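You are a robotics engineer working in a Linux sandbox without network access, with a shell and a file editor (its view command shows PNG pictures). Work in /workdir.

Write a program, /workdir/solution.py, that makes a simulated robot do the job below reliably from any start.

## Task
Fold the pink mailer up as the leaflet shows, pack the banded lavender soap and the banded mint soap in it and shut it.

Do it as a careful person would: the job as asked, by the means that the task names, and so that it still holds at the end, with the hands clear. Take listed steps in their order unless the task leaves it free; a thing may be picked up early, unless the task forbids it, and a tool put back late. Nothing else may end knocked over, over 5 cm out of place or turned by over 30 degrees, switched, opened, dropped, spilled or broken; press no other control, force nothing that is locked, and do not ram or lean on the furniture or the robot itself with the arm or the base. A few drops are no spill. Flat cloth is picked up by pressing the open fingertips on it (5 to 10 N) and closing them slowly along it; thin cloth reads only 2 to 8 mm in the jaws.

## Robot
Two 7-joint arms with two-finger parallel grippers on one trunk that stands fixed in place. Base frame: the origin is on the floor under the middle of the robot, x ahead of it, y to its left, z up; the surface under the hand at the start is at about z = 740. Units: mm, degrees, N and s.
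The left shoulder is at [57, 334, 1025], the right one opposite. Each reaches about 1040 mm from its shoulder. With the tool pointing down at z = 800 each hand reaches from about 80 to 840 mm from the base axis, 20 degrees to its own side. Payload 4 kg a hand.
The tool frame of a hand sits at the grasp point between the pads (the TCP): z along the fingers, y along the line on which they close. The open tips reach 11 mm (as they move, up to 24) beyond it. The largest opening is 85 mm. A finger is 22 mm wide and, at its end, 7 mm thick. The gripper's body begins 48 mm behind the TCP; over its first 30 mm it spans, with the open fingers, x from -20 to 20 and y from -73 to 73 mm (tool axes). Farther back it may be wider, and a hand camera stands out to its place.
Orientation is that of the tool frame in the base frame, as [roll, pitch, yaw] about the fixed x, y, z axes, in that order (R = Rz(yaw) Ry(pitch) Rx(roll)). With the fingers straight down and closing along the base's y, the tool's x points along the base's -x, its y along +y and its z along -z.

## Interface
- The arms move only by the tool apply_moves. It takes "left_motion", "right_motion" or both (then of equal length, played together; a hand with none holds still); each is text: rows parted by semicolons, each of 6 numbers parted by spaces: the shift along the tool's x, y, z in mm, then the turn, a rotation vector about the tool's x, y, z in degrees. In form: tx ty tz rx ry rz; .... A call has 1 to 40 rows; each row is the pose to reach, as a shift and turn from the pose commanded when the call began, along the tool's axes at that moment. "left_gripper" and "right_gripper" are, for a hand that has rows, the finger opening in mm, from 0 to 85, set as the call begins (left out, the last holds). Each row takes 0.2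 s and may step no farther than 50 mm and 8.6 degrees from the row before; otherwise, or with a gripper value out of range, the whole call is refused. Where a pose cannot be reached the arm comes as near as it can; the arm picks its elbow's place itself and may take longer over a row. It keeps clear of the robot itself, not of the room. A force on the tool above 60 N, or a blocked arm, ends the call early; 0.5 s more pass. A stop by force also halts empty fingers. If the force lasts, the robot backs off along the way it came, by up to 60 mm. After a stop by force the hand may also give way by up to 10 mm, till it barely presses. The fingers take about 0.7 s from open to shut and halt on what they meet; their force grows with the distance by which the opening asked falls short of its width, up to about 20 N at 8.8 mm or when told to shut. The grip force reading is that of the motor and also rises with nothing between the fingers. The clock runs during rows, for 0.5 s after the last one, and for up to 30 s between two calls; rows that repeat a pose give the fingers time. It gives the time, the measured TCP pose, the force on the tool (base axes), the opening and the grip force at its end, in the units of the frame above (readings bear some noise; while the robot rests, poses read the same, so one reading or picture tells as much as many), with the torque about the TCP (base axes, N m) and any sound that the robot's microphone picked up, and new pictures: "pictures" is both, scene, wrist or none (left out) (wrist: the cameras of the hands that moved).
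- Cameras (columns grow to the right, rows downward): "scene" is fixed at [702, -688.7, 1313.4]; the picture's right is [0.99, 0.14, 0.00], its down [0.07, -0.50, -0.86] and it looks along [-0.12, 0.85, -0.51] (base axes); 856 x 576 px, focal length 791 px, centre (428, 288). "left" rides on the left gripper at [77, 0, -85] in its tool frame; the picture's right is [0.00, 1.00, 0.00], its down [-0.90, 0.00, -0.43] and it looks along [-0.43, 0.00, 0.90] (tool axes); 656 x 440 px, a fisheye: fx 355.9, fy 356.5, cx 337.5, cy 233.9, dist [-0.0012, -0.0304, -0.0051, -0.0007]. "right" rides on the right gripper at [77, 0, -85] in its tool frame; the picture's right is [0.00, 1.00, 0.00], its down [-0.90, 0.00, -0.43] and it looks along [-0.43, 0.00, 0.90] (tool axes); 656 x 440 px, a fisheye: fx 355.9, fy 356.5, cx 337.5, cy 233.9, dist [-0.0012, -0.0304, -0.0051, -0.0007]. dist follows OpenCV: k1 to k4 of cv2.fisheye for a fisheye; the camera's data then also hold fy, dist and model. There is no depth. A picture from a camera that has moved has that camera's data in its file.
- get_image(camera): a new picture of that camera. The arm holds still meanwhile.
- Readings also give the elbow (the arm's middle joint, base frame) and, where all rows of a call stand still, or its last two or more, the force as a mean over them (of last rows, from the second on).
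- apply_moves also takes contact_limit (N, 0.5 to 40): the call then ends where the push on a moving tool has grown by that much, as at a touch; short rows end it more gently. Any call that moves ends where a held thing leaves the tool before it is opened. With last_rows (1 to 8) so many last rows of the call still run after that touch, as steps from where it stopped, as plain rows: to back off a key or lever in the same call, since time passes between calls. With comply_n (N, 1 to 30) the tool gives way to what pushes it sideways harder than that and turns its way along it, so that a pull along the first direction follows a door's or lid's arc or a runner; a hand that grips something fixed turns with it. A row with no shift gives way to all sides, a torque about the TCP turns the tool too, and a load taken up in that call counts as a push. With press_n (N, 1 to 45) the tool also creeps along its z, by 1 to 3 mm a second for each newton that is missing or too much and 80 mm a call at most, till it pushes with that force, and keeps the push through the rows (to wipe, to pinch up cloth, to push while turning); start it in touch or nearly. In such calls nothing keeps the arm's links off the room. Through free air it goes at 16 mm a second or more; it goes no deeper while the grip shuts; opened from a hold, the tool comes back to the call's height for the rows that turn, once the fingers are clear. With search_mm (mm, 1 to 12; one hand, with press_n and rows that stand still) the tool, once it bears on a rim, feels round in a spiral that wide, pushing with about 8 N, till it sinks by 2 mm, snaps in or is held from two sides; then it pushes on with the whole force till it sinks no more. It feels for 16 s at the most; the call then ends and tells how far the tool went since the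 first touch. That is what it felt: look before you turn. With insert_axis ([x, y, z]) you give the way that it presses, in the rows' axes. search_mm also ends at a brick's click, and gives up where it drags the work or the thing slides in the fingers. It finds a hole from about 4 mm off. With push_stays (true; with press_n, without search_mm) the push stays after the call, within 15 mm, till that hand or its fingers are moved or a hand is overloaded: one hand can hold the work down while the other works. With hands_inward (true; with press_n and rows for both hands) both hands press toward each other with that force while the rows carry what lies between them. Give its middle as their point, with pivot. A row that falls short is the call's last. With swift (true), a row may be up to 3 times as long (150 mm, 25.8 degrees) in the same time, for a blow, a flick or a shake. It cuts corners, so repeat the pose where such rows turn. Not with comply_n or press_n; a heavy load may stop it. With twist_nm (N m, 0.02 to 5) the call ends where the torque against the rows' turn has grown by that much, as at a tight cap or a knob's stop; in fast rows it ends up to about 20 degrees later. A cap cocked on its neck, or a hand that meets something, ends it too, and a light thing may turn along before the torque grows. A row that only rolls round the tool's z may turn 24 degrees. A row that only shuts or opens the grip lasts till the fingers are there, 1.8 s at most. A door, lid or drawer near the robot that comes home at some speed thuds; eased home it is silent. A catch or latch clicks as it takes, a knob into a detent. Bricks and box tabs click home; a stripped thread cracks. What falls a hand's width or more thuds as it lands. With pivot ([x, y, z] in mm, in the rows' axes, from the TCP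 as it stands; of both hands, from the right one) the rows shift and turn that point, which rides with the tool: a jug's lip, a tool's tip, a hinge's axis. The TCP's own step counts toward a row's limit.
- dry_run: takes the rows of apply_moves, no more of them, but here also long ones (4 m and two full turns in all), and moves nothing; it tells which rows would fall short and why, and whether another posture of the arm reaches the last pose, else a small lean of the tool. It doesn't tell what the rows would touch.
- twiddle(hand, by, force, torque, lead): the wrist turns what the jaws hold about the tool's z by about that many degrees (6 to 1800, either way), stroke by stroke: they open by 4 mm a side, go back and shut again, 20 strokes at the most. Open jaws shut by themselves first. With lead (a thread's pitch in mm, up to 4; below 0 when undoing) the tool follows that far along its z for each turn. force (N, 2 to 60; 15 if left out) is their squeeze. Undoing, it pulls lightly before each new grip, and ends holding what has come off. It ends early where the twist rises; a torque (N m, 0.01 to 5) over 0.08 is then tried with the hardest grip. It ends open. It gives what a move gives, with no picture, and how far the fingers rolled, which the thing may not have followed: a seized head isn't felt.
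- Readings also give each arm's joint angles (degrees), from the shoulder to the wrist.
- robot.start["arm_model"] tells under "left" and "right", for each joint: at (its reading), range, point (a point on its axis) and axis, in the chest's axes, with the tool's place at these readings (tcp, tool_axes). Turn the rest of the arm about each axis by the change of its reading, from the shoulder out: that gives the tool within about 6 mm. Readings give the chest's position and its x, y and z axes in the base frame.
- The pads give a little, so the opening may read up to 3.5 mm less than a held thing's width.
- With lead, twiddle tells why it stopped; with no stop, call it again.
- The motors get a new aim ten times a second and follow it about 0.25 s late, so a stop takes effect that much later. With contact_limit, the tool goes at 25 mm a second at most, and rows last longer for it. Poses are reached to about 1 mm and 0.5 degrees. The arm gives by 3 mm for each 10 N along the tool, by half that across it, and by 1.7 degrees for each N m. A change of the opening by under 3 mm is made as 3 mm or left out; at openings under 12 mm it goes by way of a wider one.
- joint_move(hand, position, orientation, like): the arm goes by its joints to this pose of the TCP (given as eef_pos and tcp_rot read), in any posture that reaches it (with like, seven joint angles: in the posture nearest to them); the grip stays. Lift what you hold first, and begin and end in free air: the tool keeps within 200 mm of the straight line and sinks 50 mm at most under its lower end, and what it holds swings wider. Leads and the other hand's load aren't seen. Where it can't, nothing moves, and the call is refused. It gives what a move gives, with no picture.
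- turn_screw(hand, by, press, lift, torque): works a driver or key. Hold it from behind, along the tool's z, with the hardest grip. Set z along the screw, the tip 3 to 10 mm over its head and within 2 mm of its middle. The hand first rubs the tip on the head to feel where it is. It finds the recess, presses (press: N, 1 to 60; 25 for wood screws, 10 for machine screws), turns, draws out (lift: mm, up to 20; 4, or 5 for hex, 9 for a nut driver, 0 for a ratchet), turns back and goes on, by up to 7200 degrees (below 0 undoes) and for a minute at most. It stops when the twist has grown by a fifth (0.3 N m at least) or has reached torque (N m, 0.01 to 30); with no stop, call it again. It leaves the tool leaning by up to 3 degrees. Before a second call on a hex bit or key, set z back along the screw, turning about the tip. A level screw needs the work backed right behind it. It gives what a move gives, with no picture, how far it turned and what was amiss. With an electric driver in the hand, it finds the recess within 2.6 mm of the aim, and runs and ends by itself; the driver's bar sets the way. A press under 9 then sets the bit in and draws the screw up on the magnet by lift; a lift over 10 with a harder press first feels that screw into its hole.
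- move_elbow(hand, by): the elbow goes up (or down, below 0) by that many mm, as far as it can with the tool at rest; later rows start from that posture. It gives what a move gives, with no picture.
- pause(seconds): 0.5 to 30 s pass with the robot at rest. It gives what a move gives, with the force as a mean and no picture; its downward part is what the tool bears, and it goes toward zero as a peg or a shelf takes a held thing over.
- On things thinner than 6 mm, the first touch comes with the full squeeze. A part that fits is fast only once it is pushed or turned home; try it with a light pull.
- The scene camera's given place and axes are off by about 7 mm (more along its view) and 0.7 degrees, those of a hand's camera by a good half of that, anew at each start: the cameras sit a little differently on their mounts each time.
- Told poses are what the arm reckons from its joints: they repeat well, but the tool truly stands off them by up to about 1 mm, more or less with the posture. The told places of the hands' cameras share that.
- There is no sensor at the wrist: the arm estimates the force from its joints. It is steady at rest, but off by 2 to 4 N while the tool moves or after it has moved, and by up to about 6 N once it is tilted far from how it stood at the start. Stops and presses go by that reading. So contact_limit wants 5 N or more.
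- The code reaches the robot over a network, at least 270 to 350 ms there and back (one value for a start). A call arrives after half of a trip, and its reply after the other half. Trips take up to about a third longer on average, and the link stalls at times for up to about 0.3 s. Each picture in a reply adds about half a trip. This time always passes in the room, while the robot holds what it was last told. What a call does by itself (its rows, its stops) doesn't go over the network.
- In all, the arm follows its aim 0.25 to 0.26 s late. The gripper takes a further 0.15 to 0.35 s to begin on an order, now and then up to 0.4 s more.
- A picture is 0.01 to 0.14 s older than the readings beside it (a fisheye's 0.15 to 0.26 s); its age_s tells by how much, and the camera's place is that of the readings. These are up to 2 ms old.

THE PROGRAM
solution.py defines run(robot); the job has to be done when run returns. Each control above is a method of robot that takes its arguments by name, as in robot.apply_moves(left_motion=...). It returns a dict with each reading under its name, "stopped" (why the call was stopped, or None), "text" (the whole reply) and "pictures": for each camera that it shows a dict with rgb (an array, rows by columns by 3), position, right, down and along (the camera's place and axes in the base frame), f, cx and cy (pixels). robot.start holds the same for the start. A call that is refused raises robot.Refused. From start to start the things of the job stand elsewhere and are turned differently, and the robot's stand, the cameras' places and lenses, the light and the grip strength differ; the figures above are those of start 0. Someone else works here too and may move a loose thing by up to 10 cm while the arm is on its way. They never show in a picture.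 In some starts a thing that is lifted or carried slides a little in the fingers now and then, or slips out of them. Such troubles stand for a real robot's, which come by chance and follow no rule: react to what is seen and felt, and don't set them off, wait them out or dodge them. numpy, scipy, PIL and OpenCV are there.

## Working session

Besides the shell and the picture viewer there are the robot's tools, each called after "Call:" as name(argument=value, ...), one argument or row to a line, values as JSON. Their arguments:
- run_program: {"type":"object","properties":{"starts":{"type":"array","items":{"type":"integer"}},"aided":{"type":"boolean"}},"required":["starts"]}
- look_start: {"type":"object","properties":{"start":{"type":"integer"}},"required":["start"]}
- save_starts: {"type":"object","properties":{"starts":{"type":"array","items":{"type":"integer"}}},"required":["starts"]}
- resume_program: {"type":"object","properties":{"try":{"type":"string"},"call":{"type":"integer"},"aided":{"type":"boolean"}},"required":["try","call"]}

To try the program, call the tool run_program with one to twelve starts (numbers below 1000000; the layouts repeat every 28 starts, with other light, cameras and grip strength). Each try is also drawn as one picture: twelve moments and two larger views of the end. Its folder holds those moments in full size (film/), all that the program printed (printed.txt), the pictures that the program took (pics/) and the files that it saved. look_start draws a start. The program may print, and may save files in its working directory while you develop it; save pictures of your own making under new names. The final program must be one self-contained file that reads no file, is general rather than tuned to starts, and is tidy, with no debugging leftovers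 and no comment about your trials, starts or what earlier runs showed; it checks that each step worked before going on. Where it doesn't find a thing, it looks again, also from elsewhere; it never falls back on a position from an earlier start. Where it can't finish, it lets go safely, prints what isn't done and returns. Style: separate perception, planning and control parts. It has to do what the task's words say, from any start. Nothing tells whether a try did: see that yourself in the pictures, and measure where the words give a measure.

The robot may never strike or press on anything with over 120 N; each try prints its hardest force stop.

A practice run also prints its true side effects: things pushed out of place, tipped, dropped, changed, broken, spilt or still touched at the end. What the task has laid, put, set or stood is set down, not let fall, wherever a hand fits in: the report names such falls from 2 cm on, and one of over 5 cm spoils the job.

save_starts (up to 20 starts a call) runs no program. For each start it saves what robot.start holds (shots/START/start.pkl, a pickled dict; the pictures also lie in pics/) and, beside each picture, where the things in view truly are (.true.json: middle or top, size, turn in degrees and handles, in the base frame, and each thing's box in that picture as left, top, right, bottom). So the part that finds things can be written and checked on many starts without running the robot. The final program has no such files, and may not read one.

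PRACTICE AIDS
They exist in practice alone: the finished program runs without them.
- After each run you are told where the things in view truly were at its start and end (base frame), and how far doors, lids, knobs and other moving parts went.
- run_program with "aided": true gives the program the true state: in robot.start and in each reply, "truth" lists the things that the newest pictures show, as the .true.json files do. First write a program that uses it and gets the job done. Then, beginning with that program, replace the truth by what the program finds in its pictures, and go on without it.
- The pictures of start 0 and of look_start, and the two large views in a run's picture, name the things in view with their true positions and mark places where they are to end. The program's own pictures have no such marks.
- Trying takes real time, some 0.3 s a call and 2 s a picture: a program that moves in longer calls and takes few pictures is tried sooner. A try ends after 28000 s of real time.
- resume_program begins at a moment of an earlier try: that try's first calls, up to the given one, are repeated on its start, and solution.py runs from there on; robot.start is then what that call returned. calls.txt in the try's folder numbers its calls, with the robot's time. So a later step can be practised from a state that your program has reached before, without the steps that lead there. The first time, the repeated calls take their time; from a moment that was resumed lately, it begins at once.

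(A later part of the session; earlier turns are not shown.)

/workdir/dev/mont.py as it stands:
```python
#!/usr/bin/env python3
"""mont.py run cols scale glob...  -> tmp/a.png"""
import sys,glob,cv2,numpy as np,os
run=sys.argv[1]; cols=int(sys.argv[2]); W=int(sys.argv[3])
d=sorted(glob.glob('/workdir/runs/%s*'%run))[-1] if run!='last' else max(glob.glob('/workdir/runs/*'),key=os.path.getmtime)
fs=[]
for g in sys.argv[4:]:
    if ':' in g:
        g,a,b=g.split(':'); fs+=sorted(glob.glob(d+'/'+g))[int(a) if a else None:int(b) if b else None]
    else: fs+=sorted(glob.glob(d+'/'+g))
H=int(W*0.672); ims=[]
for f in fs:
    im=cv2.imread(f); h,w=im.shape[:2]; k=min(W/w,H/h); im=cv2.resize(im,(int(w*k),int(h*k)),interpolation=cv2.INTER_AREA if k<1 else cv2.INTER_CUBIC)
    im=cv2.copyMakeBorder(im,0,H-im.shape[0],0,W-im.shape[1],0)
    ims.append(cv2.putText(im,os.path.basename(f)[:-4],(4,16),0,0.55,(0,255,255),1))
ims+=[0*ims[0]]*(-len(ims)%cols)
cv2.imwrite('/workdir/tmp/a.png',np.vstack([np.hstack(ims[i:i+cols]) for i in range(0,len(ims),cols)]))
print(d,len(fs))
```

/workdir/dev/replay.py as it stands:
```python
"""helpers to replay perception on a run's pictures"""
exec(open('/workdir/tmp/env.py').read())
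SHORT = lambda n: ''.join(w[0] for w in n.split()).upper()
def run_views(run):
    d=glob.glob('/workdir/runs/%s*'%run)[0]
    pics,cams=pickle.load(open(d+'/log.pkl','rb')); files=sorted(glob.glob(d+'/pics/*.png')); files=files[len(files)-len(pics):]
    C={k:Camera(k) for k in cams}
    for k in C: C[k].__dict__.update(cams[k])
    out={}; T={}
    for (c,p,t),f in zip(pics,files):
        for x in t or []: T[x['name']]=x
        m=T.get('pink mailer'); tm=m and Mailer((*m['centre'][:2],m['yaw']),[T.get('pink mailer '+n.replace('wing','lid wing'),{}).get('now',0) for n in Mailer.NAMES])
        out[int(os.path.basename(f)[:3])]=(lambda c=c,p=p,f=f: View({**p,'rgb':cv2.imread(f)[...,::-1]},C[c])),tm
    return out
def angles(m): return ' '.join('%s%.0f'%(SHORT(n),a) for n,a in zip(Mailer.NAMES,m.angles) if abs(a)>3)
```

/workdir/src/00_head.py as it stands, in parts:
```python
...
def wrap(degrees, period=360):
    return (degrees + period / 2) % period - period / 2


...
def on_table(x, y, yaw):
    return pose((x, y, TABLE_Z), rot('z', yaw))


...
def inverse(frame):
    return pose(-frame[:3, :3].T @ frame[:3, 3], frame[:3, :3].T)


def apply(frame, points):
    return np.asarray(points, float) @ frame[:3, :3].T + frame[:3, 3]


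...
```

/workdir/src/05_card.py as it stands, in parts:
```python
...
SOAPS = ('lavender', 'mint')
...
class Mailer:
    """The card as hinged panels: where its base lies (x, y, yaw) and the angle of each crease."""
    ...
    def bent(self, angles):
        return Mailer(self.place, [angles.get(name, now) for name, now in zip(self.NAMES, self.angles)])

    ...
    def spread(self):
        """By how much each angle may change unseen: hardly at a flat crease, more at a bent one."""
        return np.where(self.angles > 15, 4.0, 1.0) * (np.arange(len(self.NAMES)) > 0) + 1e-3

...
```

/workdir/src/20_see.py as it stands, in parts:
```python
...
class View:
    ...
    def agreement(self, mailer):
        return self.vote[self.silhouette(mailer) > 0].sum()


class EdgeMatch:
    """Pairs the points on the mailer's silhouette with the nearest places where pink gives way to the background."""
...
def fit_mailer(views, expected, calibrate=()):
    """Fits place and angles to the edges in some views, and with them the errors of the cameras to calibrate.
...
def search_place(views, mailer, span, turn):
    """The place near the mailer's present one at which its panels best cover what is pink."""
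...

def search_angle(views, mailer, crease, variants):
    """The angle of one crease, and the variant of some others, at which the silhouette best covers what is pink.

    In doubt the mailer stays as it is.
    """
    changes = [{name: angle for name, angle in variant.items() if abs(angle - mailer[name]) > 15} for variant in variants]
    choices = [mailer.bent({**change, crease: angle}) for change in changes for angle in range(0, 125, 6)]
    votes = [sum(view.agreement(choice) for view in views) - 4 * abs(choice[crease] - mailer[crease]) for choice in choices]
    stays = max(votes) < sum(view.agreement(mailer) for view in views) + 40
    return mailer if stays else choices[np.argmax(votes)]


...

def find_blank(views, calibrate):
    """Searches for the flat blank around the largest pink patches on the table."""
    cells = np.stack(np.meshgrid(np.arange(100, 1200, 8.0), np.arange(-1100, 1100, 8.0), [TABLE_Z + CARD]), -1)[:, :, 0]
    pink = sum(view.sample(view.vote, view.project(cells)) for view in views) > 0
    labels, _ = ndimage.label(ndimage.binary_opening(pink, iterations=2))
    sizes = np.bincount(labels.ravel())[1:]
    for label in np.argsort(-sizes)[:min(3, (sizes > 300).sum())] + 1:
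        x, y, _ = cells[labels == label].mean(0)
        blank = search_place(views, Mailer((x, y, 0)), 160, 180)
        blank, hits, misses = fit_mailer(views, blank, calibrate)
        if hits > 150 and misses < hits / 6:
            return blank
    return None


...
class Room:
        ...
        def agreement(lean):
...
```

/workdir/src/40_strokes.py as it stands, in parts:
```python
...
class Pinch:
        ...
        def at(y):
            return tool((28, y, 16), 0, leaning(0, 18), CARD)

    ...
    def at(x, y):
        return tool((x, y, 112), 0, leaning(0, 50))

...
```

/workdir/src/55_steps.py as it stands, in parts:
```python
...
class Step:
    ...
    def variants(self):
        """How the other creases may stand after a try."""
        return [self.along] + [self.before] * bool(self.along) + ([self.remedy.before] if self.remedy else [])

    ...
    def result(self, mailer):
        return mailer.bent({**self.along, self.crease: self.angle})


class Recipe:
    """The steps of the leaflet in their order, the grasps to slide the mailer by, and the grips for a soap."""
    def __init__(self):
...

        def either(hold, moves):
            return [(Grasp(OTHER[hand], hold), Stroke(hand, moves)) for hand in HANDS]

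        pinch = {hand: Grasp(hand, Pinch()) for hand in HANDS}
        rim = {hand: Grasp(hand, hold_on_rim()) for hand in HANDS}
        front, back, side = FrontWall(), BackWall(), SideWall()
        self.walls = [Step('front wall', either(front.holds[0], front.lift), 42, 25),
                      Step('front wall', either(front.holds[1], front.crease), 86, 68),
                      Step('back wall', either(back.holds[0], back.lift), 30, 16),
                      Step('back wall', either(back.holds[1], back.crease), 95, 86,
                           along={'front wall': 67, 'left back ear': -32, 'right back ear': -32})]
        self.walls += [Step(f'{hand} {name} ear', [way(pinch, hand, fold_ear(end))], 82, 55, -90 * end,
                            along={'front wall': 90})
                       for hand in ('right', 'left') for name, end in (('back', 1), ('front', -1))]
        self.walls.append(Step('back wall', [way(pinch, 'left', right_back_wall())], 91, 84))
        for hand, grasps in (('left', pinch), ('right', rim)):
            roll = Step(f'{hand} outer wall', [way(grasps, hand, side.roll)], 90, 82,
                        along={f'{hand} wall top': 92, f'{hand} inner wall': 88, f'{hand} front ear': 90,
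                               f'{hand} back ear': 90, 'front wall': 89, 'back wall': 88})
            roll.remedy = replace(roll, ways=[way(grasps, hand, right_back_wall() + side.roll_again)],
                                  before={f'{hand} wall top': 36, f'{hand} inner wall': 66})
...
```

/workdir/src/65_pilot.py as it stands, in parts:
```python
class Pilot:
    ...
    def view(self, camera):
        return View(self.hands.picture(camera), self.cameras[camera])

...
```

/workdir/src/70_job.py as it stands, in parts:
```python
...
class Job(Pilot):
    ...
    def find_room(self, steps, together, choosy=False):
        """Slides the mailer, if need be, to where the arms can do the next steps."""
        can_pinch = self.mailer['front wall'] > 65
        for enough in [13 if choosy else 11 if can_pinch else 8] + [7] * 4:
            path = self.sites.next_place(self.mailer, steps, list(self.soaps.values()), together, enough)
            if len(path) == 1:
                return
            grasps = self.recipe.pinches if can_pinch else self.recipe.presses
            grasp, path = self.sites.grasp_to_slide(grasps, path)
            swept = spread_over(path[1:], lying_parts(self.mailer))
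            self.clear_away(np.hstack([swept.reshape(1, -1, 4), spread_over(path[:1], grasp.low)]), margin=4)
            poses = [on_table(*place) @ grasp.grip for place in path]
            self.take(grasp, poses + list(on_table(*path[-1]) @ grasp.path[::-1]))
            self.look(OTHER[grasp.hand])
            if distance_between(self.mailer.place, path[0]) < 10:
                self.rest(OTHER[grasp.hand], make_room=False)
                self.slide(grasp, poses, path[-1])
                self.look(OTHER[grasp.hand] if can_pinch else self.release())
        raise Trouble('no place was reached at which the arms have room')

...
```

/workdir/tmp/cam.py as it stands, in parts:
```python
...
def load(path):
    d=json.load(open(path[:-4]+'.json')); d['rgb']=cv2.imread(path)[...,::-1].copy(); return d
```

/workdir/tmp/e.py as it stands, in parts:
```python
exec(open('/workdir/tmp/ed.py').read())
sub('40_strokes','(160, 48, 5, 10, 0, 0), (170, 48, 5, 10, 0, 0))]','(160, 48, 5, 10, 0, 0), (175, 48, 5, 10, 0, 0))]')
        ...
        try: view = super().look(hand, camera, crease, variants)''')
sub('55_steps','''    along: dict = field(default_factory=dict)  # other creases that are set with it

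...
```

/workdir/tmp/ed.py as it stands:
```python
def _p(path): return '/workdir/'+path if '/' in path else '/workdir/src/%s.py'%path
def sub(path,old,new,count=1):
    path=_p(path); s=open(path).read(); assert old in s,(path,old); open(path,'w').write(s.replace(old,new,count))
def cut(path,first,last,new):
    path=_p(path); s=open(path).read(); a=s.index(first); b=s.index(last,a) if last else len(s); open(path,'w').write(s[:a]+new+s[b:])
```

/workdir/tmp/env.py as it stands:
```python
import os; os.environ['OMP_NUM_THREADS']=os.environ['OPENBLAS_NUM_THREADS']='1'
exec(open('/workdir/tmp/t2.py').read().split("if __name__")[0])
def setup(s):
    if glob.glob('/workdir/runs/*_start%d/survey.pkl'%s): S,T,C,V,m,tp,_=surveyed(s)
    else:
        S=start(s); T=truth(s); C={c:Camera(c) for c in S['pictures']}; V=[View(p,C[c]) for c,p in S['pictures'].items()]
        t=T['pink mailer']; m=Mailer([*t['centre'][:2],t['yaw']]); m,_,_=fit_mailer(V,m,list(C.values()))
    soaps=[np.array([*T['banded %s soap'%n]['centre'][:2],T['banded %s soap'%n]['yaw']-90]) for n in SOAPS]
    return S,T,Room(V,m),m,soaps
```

Call:
run_program(
  starts=[299,304,282,289],
  aided=true,
)

```text
start 299: the program ran to its end; ended at 701 s after 236 calls; force stops 0; side effects: none; picture: runs/056_start299/film.png
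truly, at the start (base frame, mm): pink mailer middle [455.0, -587.0, 741.0], turned -44.0 degrees; banded lavender soap middle [605.0, -272.0, 749.0], turned 54.0 degrees; pink mailer inside top [457.0, -584.0, 743.0], turned -44.0 degrees; banded mint soap middle [695.0, -720.0, 749.0], turned 105.0 degrees; pink mailer back wall middle [515.0, -524.0, 741.0], turned to -0.0 degrees (shut 90.0, open 0.0); pink mailer left back ear middle [436.0, -450.0, 741.0], turned to 0.0 degrees (shut 90.0, open 0.0); pink mailer left outer wall middle [368.0, -502.0, 741.0], turned to -0.0 degrees (shut 90.0, open 0.0); pink mailer left wall top middle [342.0, -477.0, 741.0], turned to 0.0 degrees (shut 90.0, open 0.0); pink mailer front wall middle [395.0, -648.0, 741.0], turned to 0.0 degrees (shut 90.0, open 0.0); pink mailer left front ear middle [317.0, -572.0, 741.0], turned to -0.0 degrees (shut 90.0, open 0.0); pink mailer left lid wing middle [501.0, -393.0, 741.0], turned to 0.0 degrees (shut 90.0, open 0.0); pink mailer lid middle [574.0, -463.0, 741.0], turned to -0.0 degrees (shut 90.0, open 0.0); pink mailer left inner wall middle [317.0, -453.0, 741.0], turned to 0.0 degrees (shut 90.0, open 0.0); pink mailer right back ear middle [592.0, -601.0, 741.0], turned to 0.0 degrees (shut 90.0, open 0.0); pink mailer right outer wall middle [542.0, -671.0, 741.0], turned to -0.0 degrees (shut 90.0, open 0.0); pink mailer right front ear middle [474.0, -723.0, 741.0], turned to -0.0 degrees (shut 90.0, open 0.0)
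truly, at the end (base frame, mm): pink mailer middle [382.0, -360.0, 742.0], turned -87.0 degrees; banded lavender soap middle [341.0, -801.0, 749.0], turned -60.0 degrees; pink mailer inside top [386.0, -360.0, 743.0], turned -87.0 degrees; banded mint soap middle [695.0, -720.0, 749.0], turned 105.0 degrees; pink mailer right front ear middle [328.0, -472.0, 772.0], turned to -4.9 degrees (shut 90.0, open 0.0); pink mailer right inner wall middle [394.0, -552.0, 742.0], turned to -0.0 degrees (shut 90.0, open 0.0); pink mailer right wall top middle [392.0, -517.0, 742.0], turned to 0.3 degrees (shut 90.0, open 0.0)
truly, parts that move: pink mailer back wall turns from 90 (shut) to 0 (open) degrees: -0 at the start, -0 to 0.5 on the way, 0 at the end; pink mailer left back ear turns from 90 (shut) to 0 (open) degrees: 0 at the start, 0 to 0.3 on the way, 0.2 at the end; pink mailer left outer wall turns from 90 (shut) to 0 (open) degrees: -0 at the start, -0 to 0.1 on the way, 0 at the end; pink mailer left wall top turns from 90 (shut) to 0 (open) degrees: 0 at the start, -0.1 to 0 on the way, -0.1 at the end; pink mailer front wall turns from 90 (shut) to 0 (open) degrees: 0 at the start, 0 to 143.2 on the way, 80.5 at the end; pink mailer left front ear turns from 90 (shut) to 0 (open) degrees: -0 at the start, -18.2 to -0 on the way, -4.9 at the end; pink mailer left lid wing turns from 90 (shut) to 0 (open) degrees: 0 at the start, 0 to 0.2 on the way, 0.1 at the end; pink mailer lid turns from 90 (shut) to 0 (open) degrees: -0 at the start, -0 to 0.6 on the way, -0 at the end
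[0 0s] finding the things: [ 455.6 -586.8  -44. ] e(0.3 0.5 -0.0) l [ 605. -274.  -36.] e[-0.5 -2.3 -0.3] m [ 696. -718.   16.] e[0.9 2.  1.2]
[18 50s] front wall: pick l r t0 s50 sc14 w50 G29r L35l e(0.2 0.4 -0.0) slider [ 455. -587.  -44.]>[ 400. -330.  -90.] STOP[38] stopped in row 2 (right hand): the held thing left the tool; the comma L43r e(0.8 1.0 0.4) G43r L49l e(-0.1 1.0 0.5) slider [ 402. -400.  -76.]>[ 400. -330.  -90.] STOP[52] stopped in row 2 (right hand): the held thing left the tool; the comma L56r e(0.3 0.7 -0.0) G56r L62l e(-0.4 1.0 -0.1) S62l L71l FW=-1 e(0.7 1.3 0.2)
Trouble in folding the front wall: it stands at -1 degrees
[72 198s] front wall: L75l FW=-1 e(0.0 0.9 0.3) G75r L81l e(0.1 1.0 0.2) S81l L90l FW=38 e(0.5 0.7 -0.0)
[90 227s] front wall: G91r L97l e(-0.2 0.6 -0.0) S97l L106l FW=80 e(-0.1 0.4 -0.4)
[106 256s] back wall: G108l L118r e(0.7 0.2 -0.1) FW80/90 slidel [ 408. -340.  -89.]>[ 380. -360.  -90.] L123r e(1.4 0.9 0.1) FW80/90 G125l L131r e(1.1 0.0 0.2) S131r L142r BW=1 e(1.7 0.6 0.5)
Trouble in folding the back wall: it stands at 1 degrees
[143 378s] back wall: L149l BW=-0 e(0.2 0.5 0.3) G149l L157r e(1.2 0.4 0.4) S157r rtr4(j8) L169r BW=0 e(1.2 0.6 -0.4)
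Trouble in folding the back wall: it stands at 0 degrees
[170 483s] back wall: L175l BW=-0 e(0.4 0.1 -0.4) G175l L182r e(0.6 0.6 -0.4) S182r rtr-3(j2) L194r BW=0 e(1.2 0.2 -0.1)
Trouble in folding the back wall: it stands at 0 degrees
[195 573s] back wall: L200l BW=-0 e(0.1 0.5 -0.2) G200l L209r e(1.3 1.1 -0.3) FW80/90 slidel [ 385. -366.  -83.]>[ 380. -360.  -90.] L214r e(0.9 0.5 0.2) FW80/90 G216l L222r e(0.7 1.1 0.2) S222r L233r BW=0 e(1.1 0.2 0.6)
Trouble in folding the back wall: it stands at 0 degrees
[233 684s] taking the hands away:
Not done: folding the back wall, folding the right back ear, folding the right front ear, folding the left back ear, folding the left front ear, folding the left outer wall, folding the right outer wall, packing the lavender soap, packing the mint soap, folding the tuck flap, folding the right wing, folding the left wing, folding the lid
FW80 BW0 L-0 TF0 LOW0 LWT-0 LIW-0 LFE-5 LBE0 LW0 ROW0 RWT0 RIW-0 RFE-5 RBE0 RW0
calls 236 sim 700 real 1376 {'apply_moves': [148, 449], 'joint_move': [27, 243], 'pause': [1, 3]}

start 304: the program ran to its end; ended at 237 s after 70 calls; force stops 0; side effects: none; picture: runs/056_start304/film.png
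truly, at the start (base frame, mm): pink mailer middle [674.0, 11.0, 741.0], turned 103.0 degrees; banded lavender soap middle [565.0, 241.0, 749.0], turned 38.0 degrees; pink mailer inside top [670.0, 10.0, 743.0], turned 103.0 degrees; banded mint soap middle [897.0, 29.0, 749.0], turned 16.0 degrees; pink mailer left lid wing middle [531.0, -126.0, 741.0], turned to 0.0 degrees (shut 90.0, open 0.0); pink mailer left back ear middle [617.0, -114.0, 741.0], turned to 0.0 degrees (shut 90.0, open 0.0); pink mailer lid middle [507.0, -28.0, 741.0], turned to -0.0 degrees (shut 90.0, open 0.0); pink mailer tuck flap middle [428.0, -47.0, 741.0], turned to -0.0 degrees (shut 90.0, open 0.0); pink mailer back wall middle [590.0, -9.0, 741.0], turned to -0.0 degrees (shut 90.0, open 0.0); pink mailer left outer wall middle [702.0, -107.0, 741.0], turned to -0.0 degrees (shut 90.0, open 0.0); pink mailer left wall top middle [710.0, -141.0, 741.0], turned to 0.0 degrees (shut 90.0, open 0.0); pink mailer left inner wall middle [719.0, -176.0, 741.0], turned to 0.0 degrees (shut 90.0, open 0.0); pink mailer right inner wall middle [630.0, 198.0, 741.0], turned to 0.0 degrees (shut 90.0, open 0.0); pink mailer right lid wing middle [484.0, 70.0, 741.0], turned to 0.0 degrees (shut 90.0, open 0.0); pink mailer right wall top middle [638.0, 164.0, 741.0], turned to 0.0 degrees (shut 90.0, open 0.0); leaflet middle [817.0, 332.0, 873.0], turned -45.0 degrees
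truly, at the end (base frame, mm): pink mailer middle [558.0, -46.0, 742.0], turned -27.0 degrees; banded lavender soap middle [596.0, 274.0, 749.0], turned 78.0 degrees; pink mailer inside top [559.0, -43.0, 743.0], turned -27.0 degrees; banded mint soap middle [897.0, 29.0, 749.0], turned 16.0 degrees
truly, parts that move: pink mailer left lid wing turns from 90 (shut) to 0 (open) degrees: 0 at the start, 0 to 0.2 on the way, 0.2 at the end; pink mailer left back ear turns from 90 (shut) to 0 (open) degrees: 0 at the start, -0.1 to 0 on the way, -0 at the end; pink mailer lid turns from 90 (shut) to 0 (open) degrees: -0 at the start, -0 to -0 on the way, 0 at the end; pink mailer tuck flap turns from 90 (shut) to 0 (open) degrees: -0 at the start, -0 to -0 on the way, 0 at the end; pink mailer back wall turns from 90 (shut) to 0 (open) degrees: -0 at the start, -0 to -0 on the way, -0 at the end; pink mailer left outer wall turns from 90 (shut) to 0 (open) degrees: -0 at the start, -0 to -0 on the way, 0 at the end; pink mailer left wall top turns from 90 (shut) to 0 (open) degrees: 0 at the start, 0 to 0.5 on the way, 0.5 at the end; pink mailer left inner wall turns from 90 (shut) to 0 (open) degrees: 0 at the start, 0 to 0.1 on the way, 0.1 at the end
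[0 0s] finding the things: [674.4  10.1 103.4] e(-1.0 -0.2 0.4) l [ 563.  240. -231.] e[-1.5 -1.3  1.1] m [ 895.   30. -255.] e[-1.9  0.8 -0.8]
[18 64s] front wall: G18r L24l e(-0.7 -0.0 0.5) slider [674.  10. 103.]>[ 520.  -30. -100.] L39r e(-41.1 -3.0 -73.0)
Trouble in folding the front wall: the mailer doesn't look as it should
[39 154s] front wall: L49l FW=0 e(-41.1 -3.0 -73.0)
Trouble in folding the front wall: the mailer doesn't look as it should
[49 181s] front wall: L59l FW=0 e(-41.1 -3.0 -73.0)
Trouble in folding the front wall: the mailer doesn't look as it should
[59 206s] front wall: L69l FW=0 e(-41.1 -3.0 -73.0)
Trouble in folding the front wall: the mailer doesn't look as it should
[69 231s] taking the hands away:
Not done: folding the front wall, folding the back wall, folding the right back ear, folding the right front ear, folding the left back ear, folding the left front ear, folding the left outer wall, folding the right outer wall, packing the lavender soap, packing the mint soap, folding the tuck flap, folding the right wing, folding the left wing, folding the lid
FW0 BW-0 L0 TF0 LOW0 LWT0 LIW0 LFE0 LBE-0 LW0 ROW0 RWT0 RIW0 RFE0 RBE0 RW0
calls 70 sim 236 real 385 {'apply_moves': [35, 212], 'joint_move': [2, 24]}

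start 282: the program ran to its end; ended at 1213 s after 426 calls; force stops 0; side effects: none; picture: runs/056_start282/film.png
truly, at the start (base frame, mm): pink mailer middle [403.0, -70.0, 741.0], turned -88.0 degrees; banded lavender soap middle [446.0, 253.0, 749.0], turned 87.0 degrees; pink mailer inside top [407.0, -70.0, 743.0], turned -88.0 degrees; banded mint soap middle [686.0, -225.0, 749.0], turned 72.0 degrees; pink mailer right back ear middle [491.0, -177.0, 741.0], turned to 0.0 degrees (shut 90.0, open 0.0); pink mailer left inner wall middle [398.0, 122.0, 741.0], turned to 0.0 degrees (shut 90.0, open 0.0); short mould wall middle [540.0, -337.0, 761.0], turned 180.0 degrees; pink mailer left wall top middle [399.0, 87.0, 741.0], turned to 0.0 degrees (shut 90.0, open 0.0); pink mailer right wall top middle [407.0, -227.0, 741.0], turned to 0.0 degrees (shut 90.0, open 0.0); pink mailer right lid wing middle [577.0, -166.0, 741.0], turned to 0.0 degrees (shut 90.0, open 0.0); pink mailer right outer wall middle [406.0, -191.0, 741.0], turned to -0.0 degrees (shut 90.0, open 0.0); pink mailer right inner wall middle [408.0, -262.0, 741.0], turned to 0.0 degrees (shut 90.0, open 0.0); pink mailer left outer wall middle [400.0, 51.0, 741.0], turned to -0.0 degrees (shut 90.0, open 0.0); pink mailer left back ear middle [485.0, 41.0, 741.0], turned to 0.0 degrees (shut 90.0, open 0.0); long mould wall middle [485.0, -393.0, 761.0], turned 180.0 degrees; short mould wall middle [365.0, -337.0, 761.0], turned 180.0 degrees
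truly, at the end (base frame, mm): long mould wall middle [485.0, -393.0, 761.0], turned 180.0 degrees; short mould wall middle [365.0, -337.0, 761.0], turned 180.0 degrees; long mould wall middle [485.0, -445.0, 761.0], turned 180.0 degrees; short mould wall middle [540.0, -337.0, 761.0], turned 180.0 degrees
truly, parts that move: pink mailer right back ear turns from 90 (shut) to 0 (open) degrees: 0 at the start, -75.2 to 147.1 on the way, 89.5 at the end; pink mailer left inner wall turns from 90 (shut) to 0 (open) degrees: 0 at the start, 0 to 109.4 on the way, 97.3 at the end; pink mailer left wall top turns from 90 (shut) to 0 (open) degrees: 0 at the start, 0 to 99.1 on the way, 82 at the end; pink mailer right wall top turns from 90 (shut) to 0 (open) degrees: 0 at the start, -0.8 to 99.3 on the way, 82.6 at the end; pink mailer right lid wing turns from 90 (shut) to 0 (open) degrees: 0 at the start, -7.8 to 172 on the way, 131.5 at the end; pink mailer right outer wall turns from 90 (shut) to 0 (open) degrees: -0 at the start, -0.1 to 90.4 on the way, 89.6 at the end; pink mailer right inner wall turns from 90 (shut) to 0 (open) degrees: 0 at the start, -0.1 to 109.7 on the way, 96.7 at the end; pink mailer left outer wall turns from 90 (shut) to 0 (open) degrees: -0 at the start, -0 to 90.4 on the way, 89.6 at the end
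L163r RBE=82 e(0.6 -0.2 0.7) BW99/87 LFE0/-9 LBE-32/-43 RFE0/-9
[163 476s] right front ear: S163r L176r RFE=83 e(-0.3 -1.6 0.5) BW99/87 LFE0/-9 LBE-32/-43
[176 513s] left back ear: G179r L188l e(0.1 0.7 0.8) BW99/87 LFE0/-9 LBE-32/-43 S188l L199l LBE=82 e(1.2 0.4 -0.1) BW99/88 LFE0/-9
[199 589s] left front ear: S199l L209l LFE=81 e(1.3 -0.3 -0.2) BW99/88
[209 622s] back wall: S209l L219l BW=90 e(1.0 0.2 -0.0)
[219 654s] left outer wall: S219l STOP[225] stopped in row 10 (left hand): the held thing left the tool; the comma L238l LOW=87 e(1.8 0.5 -0.1) LWT92/80 LIW88/99
[238 698s] left outer wall: G240r L249l e(1.6 1.0 0.3) LWT92/80 LIW88/99 S249l heard:click, click L258l LOW=86 e(2.1 1.2 0.4) LWT92/80 LIW88/99
[258 740s] right outer wall: G261l L270r e(1.0 -0.4 0.4) LWT92/80 LIW88/99 S270r STOP[276] stopped in row 10 (right hand): the held thing left the tool; the comm L288r ROW=89 e(1.6 -0.3 0.6) LWT92/81 LIW88/98 RWT92/78 RIW88/101
[288 819s] right outer wall: S288r heard:click, click L297r ROW=88 e(1.2 0.1 0.6) LWT92/81 LIW88/98 RWT92/82 RIW88/97
[297 842s] packing the lavender soap: STOP[298] stopped in row 2 (left hand): the held thing left the tool; the comman rtl-3(j1) pick l l t20 s50 sc10 w50 pick l l t8 s50 sc14 w50 STOP[325] stopped in row 18 (left hand): the force on the tool changed by as muc L332l e(1.4 0.7 0.3) LWT92/81 LIW88/98 RWT92/82 RIW88/97
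[332 928s] packing the mint soap: pick m r t8 s50 sc14 w50 L350r e(0.7 -0.1 0.2) LWT92/81 LIW88/98 RWT92/82 RIW88/97
[350 977s] tuck flap: G350l L357r e(0.9 -0.2 0.3) LWT92/81 LIW88/98 RWT92/82 RIW88/97 S357r L371r TF=56 e(1.5 -0.3 0.0) LWT92/82 LIW88/98 RWT92/82 RIW88/97
[371 1032s] right wing: S371r L381r RW=102 e(1.1 -0.6 0.9) LWT92/82 LIW88/98 RWT92/82 RIW88/97
[381 1076s] left wing: STOP[382] stopped in row 2 (left hand): the held thing left the tool; the comman G385r L394l e(2.1 -0.1 -0.1) LWT92/82 LIW88/98 RWT92/82 RIW88/97 S394l L405l LW=103 e(2.8 0.3 -0.1) LWT92/82 LIW88/97 RWT92/82 RIW88/97
[405 1157s] lid: L410l e(2.7 -0.0 -0.1) LWT92/82 LIW88/97 RWT92/82 RIW88/97 S410l STOP[416] stopped in row 5 (left hand): the held thing left the tool; the comman L424l L=95 e(2.7 0.0 0.1) LWT92/82 LIW88/97 LW90/101 RWT92/83 RIW88/97 RW90/132
[424 1200s] taking the hands away:
The mailer is folded, packed and shut.
FW89 BW91 L90 TF90 LOW90 LWT82 LIW97 LFE90 LBE90 LW101 ROW90 RWT83 RIW97 RFE90 RBE90 RW132
calls 426 sim 1212 real 2525 {'apply_moves': [294, 869], 'joint_move': [39, 282], 'pause': [10, 72]}

start 289: the program ran to its end; ended at 645 s after 231 calls; force stops 0; side effects: none; picture: runs/056_start289/film.png
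truly, at the start (base frame, mm): pink mailer middle [356.0, -108.0, 741.0], turned -92.0 degrees; banded lavender soap middle [453.0, 244.0, 749.0], turned -52.0 degrees; pink mailer inside top [360.0, -108.0, 743.0], turned -92.0 degrees; banded mint soap middle [593.0, -259.0, 749.0], turned 95.0 degrees; pink mailer left lid wing middle [531.0, -13.0, 741.0], turned to 0.0 degrees (shut 90.0, open 0.0); pink mailer left back ear middle [445.0, -2.0, 741.0], turned to 0.0 degrees (shut 90.0, open 0.0); short mould wall middle [490.0, -387.0, 761.0], turned 180.0 degrees; leaflet middle [761.0, 16.0, 873.0], turned -92.0 degrees; pink mailer left inner wall middle [362.0, 84.0, 741.0], turned to 0.0 degrees (shut 90.0, open 0.0); pink mailer left wall top middle [361.0, 48.0, 741.0], turned to 0.0 degrees (shut 90.0, open 0.0); pink mailer right back ear middle [438.0, -220.0, 741.0], turned to 0.0 degrees (shut 90.0, open 0.0); long mould wall middle [435.0, -443.0, 761.0], turned 180.0 degrees; pink mailer right inner wall middle [350.0, -300.0, 741.0], turned to 0.0 degrees (shut 90.0, open 0.0); pink mailer left outer wall middle [360.0, 13.0, 741.0], turned to -0.0 degrees (shut 90.0, open 0.0); pink mailer right wall top middle [352.0, -265.0, 741.0], turned to 0.0 degrees (shut 90.0, open 0.0); pink mailer right lid wing middle [525.0, -214.0, 741.0], turned to 0.0 degrees (shut 90.0, open 0.0)
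truly, at the end (base frame, mm): pink mailer middle [483.0, 181.0, 741.0], turned -100.0 degrees; banded lavender soap middle [579.0, 100.0, 749.0], turned 156.0 degrees; pink mailer inside top [487.0, 180.0, 743.0], turned -100.0 degrees; banded mint soap middle [593.0, -259.0, 749.0], turned 95.0 degrees; long mould wall middle [435.0, -443.0, 761.0], turned 180.0 degrees; short mould wall middle [490.0, -387.0, 761.0], turned 180.0 degrees; long mould wall middle [435.0, -495.0, 761.0], turned 180.0 degrees; short mould wall middle [315.0, -387.0, 761.0], turned 180.0 degrees
truly, parts that move: pink mailer left lid wing turns from 90 (shut) to 0 (open) degrees: 0 at the start, 0 to 0.2 on the way, 0.1 at the end; pink mailer left back ear turns from 90 (shut) to 0 (open) degrees: 0 at the start, -75.6 to 0.3 on the way, -42.9 at the end; pink mailer left inner wall turns from 90 (shut) to 0 (open) degrees: 0 at the start, -0.1 to 0 on the way, -0.1 at the end; pink mailer left wall top turns from 90 (shut) to 0 (open) degrees: 0 at the start, 0 to 1.3 on the way, 0.5 at the end; pink mailer right back ear turns from 90 (shut) to 0 (open) degrees: 0 at the start, -75.6 to 147.8 on the way, 85.3 at the end; pink mailer right inner wall turns from 90 (shut) to 0 (open) degrees: 0 at the start, -0.1 to 1 on the way, 0.7 at the end; pink mailer left outer wall turns from 90 (shut) to 0 (open) degrees: -0 at the start, -0 to 0.3 on the way, 0.1 at the end; pink mailer right wall top turns from 90 (shut) to 0 (open) degrees: 0 at the start, -0.9 to 0.5 on the way, 0.4 at the end
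[0 0s] finding the things: [ 357.5 -108.5  -91.5] e(0.4 1.5 0.5) l [451. 245.  37.] e[-2.3  0.7 -1.2] m [ 596. -260.    5.] e[ 2.5 -0.8 -0.3]
[18 51s] front wall: G18l L24r e(0.5 1.3 0.4) slidel [ 357. -109.  -92.]>[380. -90. -40.] L30l e(0.8 0.4 0.0) G30l L36r e(1.1 0.8 -0.0) slidel [ 353. -106.  -63.]>[380. -90. -40.] L42l e(1.4 0.5 0.5) G42l L48r e(1.2 0.8 0.5) slidel [367. -99. -49.]>[380. -90. -40.] L54l e(1.1 1.2 -0.3) G54r L60l e(2.2 0.4 -0.1) S60l L69l FW=39 e(1.0 0.6 0.2)
[69 187s] front wall: G70r L76l e(1.2 0.3 0.2) S76l L85l FW=81 e(2.1 0.7 0.0)
[85 216s] back wall: G87l L97r e(1.0 0.5 -0.1) FW81/90 slidel [378. -92. -44.]>[340. -60. -80.] L102r e(1.3 0.6 0.2) FW81/90 G105r L113l e(1.2 0.5 0.1) S113l L123l BW=25 e(0.8 1.4 -0.1)
[123 332s] back wall: G124r L131l e(0.8 0.5 -0.1) S131l L140l BW=99 e(0.7 0.9 0.0) LBE-32/-43 RBE-32/-43
[140 389s] right back ear: STOP[141] stopped in row 3 (right hand): the held thing left the tool; the comma pick l l t0 s50 sc14 w50 G154l L163r e(-0.1 1.0 0.0) FW67/90 LBE-32/-43 RBE-32/-43 slidel [343. -56. -82.]>[ 480.  180. -100.] L168r e(0.1 -0.2 -0.0) FW67/90 LBE-32/-43 RBE-32/-43 S168r L179r RBE=83 e(-0.1 -0.7 0.3) BW99/87 LBE-32/-43
[179 523s] right front ear: S179r L195r RFE=82 e(0.0 -1.7 0.3) BW99/87 LBE-32/-43
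Trouble in folding the right front ear: the mailer doesn't look as it should
[197 573s] right front ear: L206r RFE=82 e(0.0 -1.7 0.3) FW90/81 BW99/87 LBE-32/-43
Trouble in folding the right front ear: the mailer doesn't look as it should
[208 595s] right front ear: L217r RFE=82 e(0.0 -1.7 0.3) FW90/81 BW99/87 LBE-32/-43
Trouble in folding the right front ear: the mailer doesn't look as it should
[219 617s] right front ear: L228r RFE=82 e(0.0 -1.7 0.3) FW90/81 BW99/87 LBE-32/-43
Trouble in folding the right front ear: the mailer doesn't look as it should
[228 634s] taking the hands away:
Not done: folding the right front ear, folding the left back ear, folding the left front ear, folding the back wall, folding the left outer wall, folding the right outer wall, packing the lavender soap, packing the mint soap, folding the tuck flap, folding the right wing, folding the left wing, folding the lid
FW81 BW87 L1 TF1 LOW0 LWT0 LIW-0 LFE-6 LBE-43 LW0 ROW0 RWT0 RIW1 RFE83 RBE85 RW0
calls 231 sim 645 real 1275 {'apply_moves': [141, 507], 'joint_move': [16, 107], 'pause': [4, 32]}
```

```bash
cd /workdir && python - <<'E'
exec(open('/workdir/dev/replay.py').read())
for run in ('056_start282','045_start237','042_start22'):
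    pics,_=pickle.load(open('/workdir/runs/%s/log.pkl'%run,'rb')); T={}; last=None
    for c,p,t in pics:
        for x in t or []: T[x['name']]=x
        if 'pink mailer' not in T: continue
        m=T['pink mailer']; F=on_table(*m['centre'][:2],m['yaw']); s=''
        for n in SOAPS:
            x=T.get('banded %s soap'%n)
            if x and any(y['name']==x['name'] for y in t or []):
                q=apply(inverse(F),x['centre'])
                if abs(q[:2]).max()<80: s+=' %s %s %.0f'%(n[0],q.round(),wrap(x['yaw']-m['yaw']-90,180))
        if s and s!=last: print(run,s)
        last=s or last
E
python dev/mont.py 056_start299 3 500 'pics/13[0-9]*.png' 'pics/14[0-9]*.png'; ls runs/056_start299/pics | grep png | tr '\n' ' '
```

```text
056_start282  l [35. -1. 12.] 2
056_start282  l [42. -1. 12.] 0 m [-32.   4.  12.] 0
056_start282  l [42. -1. 13.] 0 m [-32.   4.  13.] 0
056_start282  l [42. -2. 12.] 0 m [-32.   3.  12.] 0
056_start282  l [42. -2. 12.] 1 m [-32.   2.  12.] 1
056_start282  l [42. -2. 12.] 0 m [-32.   3.  12.] 0
056_start282  l [42. -2. 12.] 0 m [-31.   4.  12.] 0
056_start282  l [39. -1. 12.] 0 m [-33.   3.  12.] 0
045_start237  l [35.  2. 12.] -1
045_start237  l [37.  2. 12.] 0 m [-35.  -0.  12.] -1
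045_start237  l [37.  3. 12.] 0 m [-35.  -0.  12.] 0
045_start237  l [37.  2. 12.] 0 m [-35.  -0.  12.] 0
045_start237  l [37.  3. 12.] 0 m [-35.  -0.  12.] 0
045_start237  l [37.  3. 12.] 0 m [-35.   0.  12.] -1
045_start237  l [38.  1. 12.] 0 m [-36.  -1.  12.] -1
042_start22  l [33. -1. 12.] 0
042_start22  l [37. -2. 12.] 0 m [-36.   5.  12.] 0
042_start22  l [38. -1. 12.] 0 m [-35.   5.  12.] 0
042_start22  l [37. -2. 12.] -1 m [-35.   6.  12.] 0
042_start22  l [37. -3. 12.] -1 m [-35.   6.  12.] 0
042_start22  l [37. -2. 12.] 0 m [-35.   5.  12.] 1
042_start22  l [37. -2. 12.] -1 m [-35.   6.  12.] 0
042_start22  l [38. -2. 12.] -1 m [-35.   6.  12.] 0
042_start22  l [38. -2. 12.] -1 m [-36.   5.  12.] 0
/workdir/runs/056_start299 4
000_left.png 000_right.png 000_scene.png 006_left.png 009_left.png 011_left.png 016_right.png 019_right.png 021_right.png 024_scene.png 028_right.png 046_left.png 047_scene.png 056_right.png 057_scene.png 064_left.png 065_scene.png 072_right.png 073_scene.png 079_left.png 080_scene.png 089_left.png 090_scene.png 093_left.png 094_scene.png 099_left.png 100_scene.png 109_left.png 110_scene.png 116_left.png 117_scene.png 126_left.png 127_scene.png 141_right.png 142_scene.png 147_right.png 148_scene.png 155_right.png 156_scene.png 167_right.png 168_scene.png 174_left.png 175_scene.png 183_right.png 184_scene.png 196_right.png 197_scene.png 202_left.png 203_scene.png 209_right.png 210_scene.png 222_right.png 223_scene.png 228_left.png 229_scene.png 237_right.png 238_scene.png 242_right.png 243_scene.png 250_right.png 251_scene.png 262_right.png 263_scene.png 
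```

View /workdir/runs/056_start299/film.png

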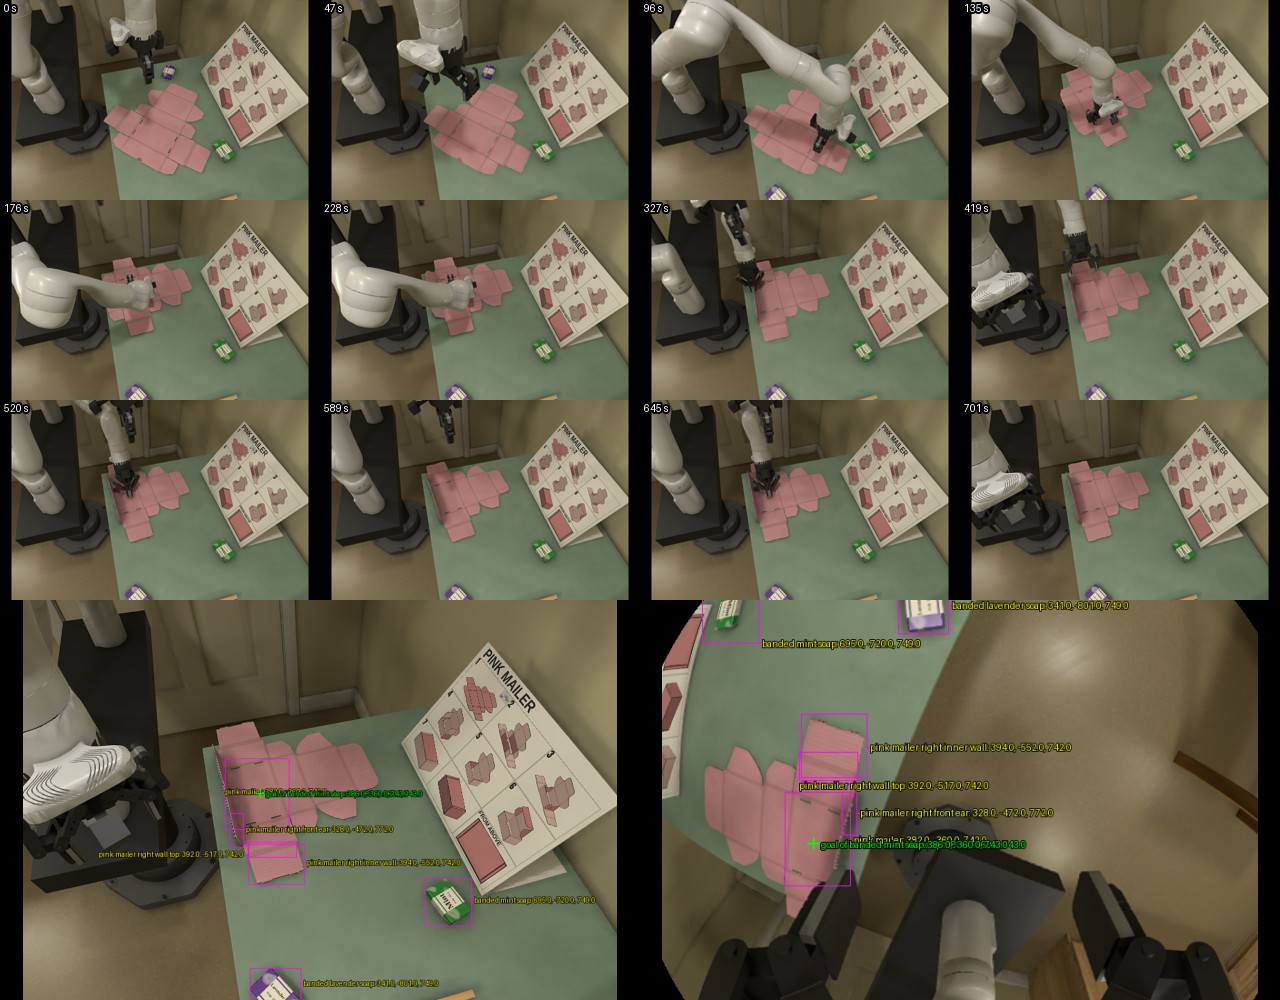

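```bash
cd /workdir && ls runs/056_start289/pics | grep png | tail -30 | tr '\n' ' '; ls runs/056_start289/*.pkl; cat > tmp/r2.py <<'E'
exec(open('/workdir/dev/replay.py').read())
V=run_views('056_start289'); K=Recipe(); step=K.walls[5]
s=pickle.load(open('/workdir/runs/056_start289/state_179.pkl','rb'))
keys=sorted(V); 
for a in [k for k in keys[-26:-14:2]]:
    views=[V[a][0](),V[a+1][0]()]; tm=V[a+1][1]; exp=step.result(Mailer(s['place'],s['angles'])); print(a,'true',angles(tm)); print('  exp',angles(exp))
    m,h,mi=fit_mailer(views,exp); print('  fit',angles(m),h,mi,[ (EdgeMatch(v,m,3).hits,EdgeMatch(v,m,3).misses) for v in views],m.place-tm.place)
    m,h,mi=fit_mailer(views,tm); print('  true fit',angles(m),h,mi)
E
python tmp/r2.py
```

```text
192_right.png 193_scene.png 197_right.png 198_scene.png 209_right.png 210_scene.png 220_right.png 221_scene.png 223_right.png 224_scene.png 226_right.png 227_scene.png 231_right.png 232_scene.png 234_right.png 235_scene.png 237_right.png 238_scene.png 242_right.png 243_scene.png 245_right.png 246_scene.png 248_right.png 249_scene.png 253_right.png 254_scene.png 256_right.png 257_scene.png 259_right.png 260_scene.png runs/056_start289/log.pkl
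runs/056_start289/state_000.pkl
runs/056_start289/state_018.pkl
runs/056_start289/state_069.pkl
runs/056_start289/state_085.pkl
runs/056_start289/state_123.pkl
runs/056_start289/state_140.pkl
runs/056_start289/state_179.pkl
runs/056_start289/state_228.pkl
209 true FW90 BW87 LFE-6 LBE-43 RFE-6 RBE85
  exp FW90 BW99 LBE-32 RFE82 RBE83
  fit FW90 BW89 LBE-32 RFE82 RBE84 203 40 [(np.int64(114), np.int64(31)), (np.int64(89), np.int64(9))] [-0.1  0.1  0.2]
  true fit FW91 BW86 LFE-6 LBE-43 RFE-6 RBE85 276 15
220 true FW90 BW87 LFE-6 LBE-43 RFE83 RBE85
  exp FW90 BW99 LBE-32 RFE82 RBE83
  fit FW89 BW94 LBE-32 RFE82 RBE83 159 115 [(np.int64(112), np.int64(115)), (np.int64(47), np.int64(0))] [-0.1 -0.2  0.5]
  true fit FW89 BW87 LFE-6 LBE-43 RFE83 RBE85 171 7
223 true FW90 BW87 LFE-6 LBE-43 RFE83 RBE85
  exp FW90 BW99 LBE-32 RFE82 RBE83
  fit FW90 BW101 LBE-32 RFE81 RBE83 168 110 [(np.int64(116), np.int64(100)), (np.int64(52), np.int64(10))] [-0.1 -0.7  0.3]
  true fit FW90 BW87 LFE-6 LBE-43 RFE83 RBE86 213 5
226 true FW90 BW87 LFE-6 LBE-43 RFE83 RBE85
  exp FW90 BW99 LBE-32 RFE82 RBE83
  fit FW90 BW101 LBE-32 RFE82 RBE83 160 126 [(np.int64(114), np.int64(108)), (np.int64(46), np.int64(18))] [-0.7 -1.6  0.7]
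  true fit FW89 BW87 LFE-6 LBE-43 RFE83 RBE85 228 8
231 true FW81 BW87 LFE-6 LBE-43 RFE83 RBE85
  exp FW90 BW99 LBE-32 RFE82 RBE83
  fit FW81 BW107 LBE-32 RFE82 RBE83 151 66 [(np.int64(114), np.int64(66)), (np.int64(37), np.int64(0))] [-0.4  1.   0.5]
  true fit FW81 BW87 LFE-6 LBE-43 RFE84 RBE85 186 8
234 true FW81 BW87 LFE-6 LBE-43 RFE83 RBE85
  exp FW90 BW99 LBE-32 RFE82 RBE83
  fit FW82 BW101 LBE-32 RFE82 RBE83 179 57 [(np.int64(100), np.int64(44)), (np.int64(79), np.int64(13))] [-1.5  0.2  0.7]
  true fit FW81 BW86 LFE-6 LBE-43 RFE83 RBE85 236 9
```

```bash
cd /workdir && python - <<'E'
exec(open('tmp/ed.py').read())
cut('20_see',"def search_angle(","def find_blank(",'''def search_angle(views, mailer, crease, angles, variants=({},)):
    """The angle of one crease, and the variant of some others, at which the silhouette best covers what is pink.

    In doubt the mailer stays as it is.
    """
    changes = [{name: angle for name, angle in variant.items() if abs(angle - mailer[name]) > 15} for variant in variants]
    choices = [mailer.bent({**change, crease: angle}) for change in changes for angle in angles]
    votes = [sum(view.agreement(choice) for view in views) - 4 * abs(choice[crease] - mailer[crease]) for choice in choices]
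    stays = max(votes) < sum(view.agreement(mailer) for view in views) + 40
    return mailer if stays else choices[np.argmax(votes)]


def find_mailer(views, expected, crease=None, variants=({},)):
    """The mailer as the views show it, or None. It may have been moved, and one crease may have any angle."""
    def guesses():
        for span, turn in ((0, 0), (140, 40), (200, 180)):
            guess = search_place(views, expected, span, turn) if span else expected
            yield guess
            if guess['back wall'] > 15:
                yield search_angle(views, guess, 'back wall', guess['back wall'] + np.arange(-20, 21, 4))

    for guess in guesses():
        mailer, hits, misses = fit_mailer(views, guess)
        other = search_angle(views, mailer, crease, range(0, 125, 6), variants) if crease else mailer
        if other is not mailer:
            guess = guess.bent({name: other[name] for name in (crease, *variants[0])})
            mailer, hits, misses = fit_mailer(views, guess.at(mailer.place))
        if hits > 50 and misses < hits / 6:
            return Mailer(mailer.place, np.where(abs(guess.angles) > 10, mailer.angles, guess.angles))
    return None


''')
sub('05_card',"np.where(self.angles > 15, 4.0, 1.0)","np.where(abs(self.angles) > 10, 4.0, 1.0)")
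sub('55_steps',"""front.crease), 86, 68),""","""front.crease), 82, 68,
                           along={'left front ear': -6, 'right front ear': -6}),""")
sub('55_steps',"""back.crease), 95, 86,
                           along={'front wall': 67, 'left back ear': -32, 'right back ear': -32})""","""back.crease), 99, 86,
                           along={'front wall': 67, 'left back ear': -43, 'right back ear': -43})""")
sub('55_steps',"along={'front wall': 90})","along={'front wall': 90, 'back wall': 88})")
sub('70_job',"self.mailer['front wall'] > 65","self.mailer['front wall'] > 55")
E
cat > tmp/r2.py <<'E'
exec(open('/workdir/dev/replay.py').read())
V=run_views('056_start289'); K=Recipe(); step=K.walls[5]
s=pickle.load(open('/workdir/runs/056_start289/state_179.pkl','rb'))
keys=sorted(V); 
for a in [k for k in keys[-24:-14:2]]:
    views=[V[a][0](),V[a+1][0]()]; tm=V[a+1][1]; exp=Mailer(s['place'],s['angles']).bent({'right front ear':82}); print(a,'true',angles(tm)); t=time.time()
    m=find_mailer(views,exp,step.crease,step.variants); print('  ',m and (angles(m),m.place-tm.place),time.time()-t)
V=run_views('056_start304'); keys=sorted(V)
for a in [k for k in keys[-24:-18:2]]:
    views=[V[a][0](),V[a+1][0]()]; tm=V[a+1][1]; exp=Mailer((520,-30,-100)); print(a,'true',tm.place); t=time.time()
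    m=find_mailer(views,exp); print('  ',m and (angles(m),m.place-tm.place),time.time()-t)
E
python tmp/r2.py; grep -n "front wall" runs/056_start282/printed.txt runs/056_start289/printed.txt | head -12 | cut -c1-330
```

```text
220 true FW90 BW87 LFE-6 LBE-43 RFE83 RBE85
   ('FW89 BW87 LBE-34 RFE82 RBE83', array([0.2, 0.3, 0.4])) 0.5803401470184326
223 true FW90 BW87 LFE-6 LBE-43 RFE83 RBE85
   ('FW90 BW87 LBE-35 RFE81 RBE84', array([-0. , -0.3,  0.4])) 0.5220248699188232
226 true FW90 BW87 LFE-6 LBE-43 RFE83 RBE85
   ('FW89 BW87 LBE-32 RFE82 RBE83', array([ 0.1, -0.3,  0.5])) 0.5567524433135986
231 true FW81 BW87 LFE-6 LBE-43 RFE83 RBE85
   ('FW81 BW87 LBE-32 RFE84 RBE83', array([-0.4,  0.7,  0.5])) 0.504791259765625
234 true FW81 BW87 LFE-6 LBE-43 RFE83 RBE85
   ('FW82 BW86 LBE-35 RFE82 RBE83', array([-1.3, -0.4,  0.6])) 0.48512959480285645
42 true [558. -46. -27.]
   ('', array([ 0. , -2. , -0.2])) 1.286639928817749
47 true [558. -46. -27.]
   ('', array([ 0.2, -1.3, -0.1])) 1.1179001331329346
50 true [558. -46. -27.]
   ('', array([-0.2, -1.8, -0.2])) 1.3316411972045898
runs/056_start282/printed.txt:2:[18 47s] front wall: G18r L24l e(0.5 0.9 -0.3) S24l L33l FW=38 e(0.4 0.8 0.0)
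runs/056_start282/printed.txt:3:[33 88s] front wall: G34r L40l e(0.4 0.8 0.1) S40l L49l FW=82 e(0.1 0.9 -0.2) LFE0/-10 RFE0/-10
runs/056_start289/printed.txt:2:[18 51s] front wall: G18l L24r e(0.5 1.3 0.4) slidel [ 357. -109.  -92.]>[380. -90. -40.] L30l e(0.8 0.4 0.0) G30l L36r e(1.1 0.8 -0.0) slidel [ 353. -106.  -63.]>[380. -90. -40.] L42l e(1.4 0.5 0.5) G42l L48r e(1.2 0.8 0.5) slidel [367. -99. -49.]>[380. -90. -40.] L54l e(1.1 1.2 -0.3) G54r L60l e
runs/056_start289/printed.txt:3:[69 187s] front wall: G70r L76l e(1.2 0.3 0.2) S76l L85l FW=81 e(2.1 0.7 0.0)
```

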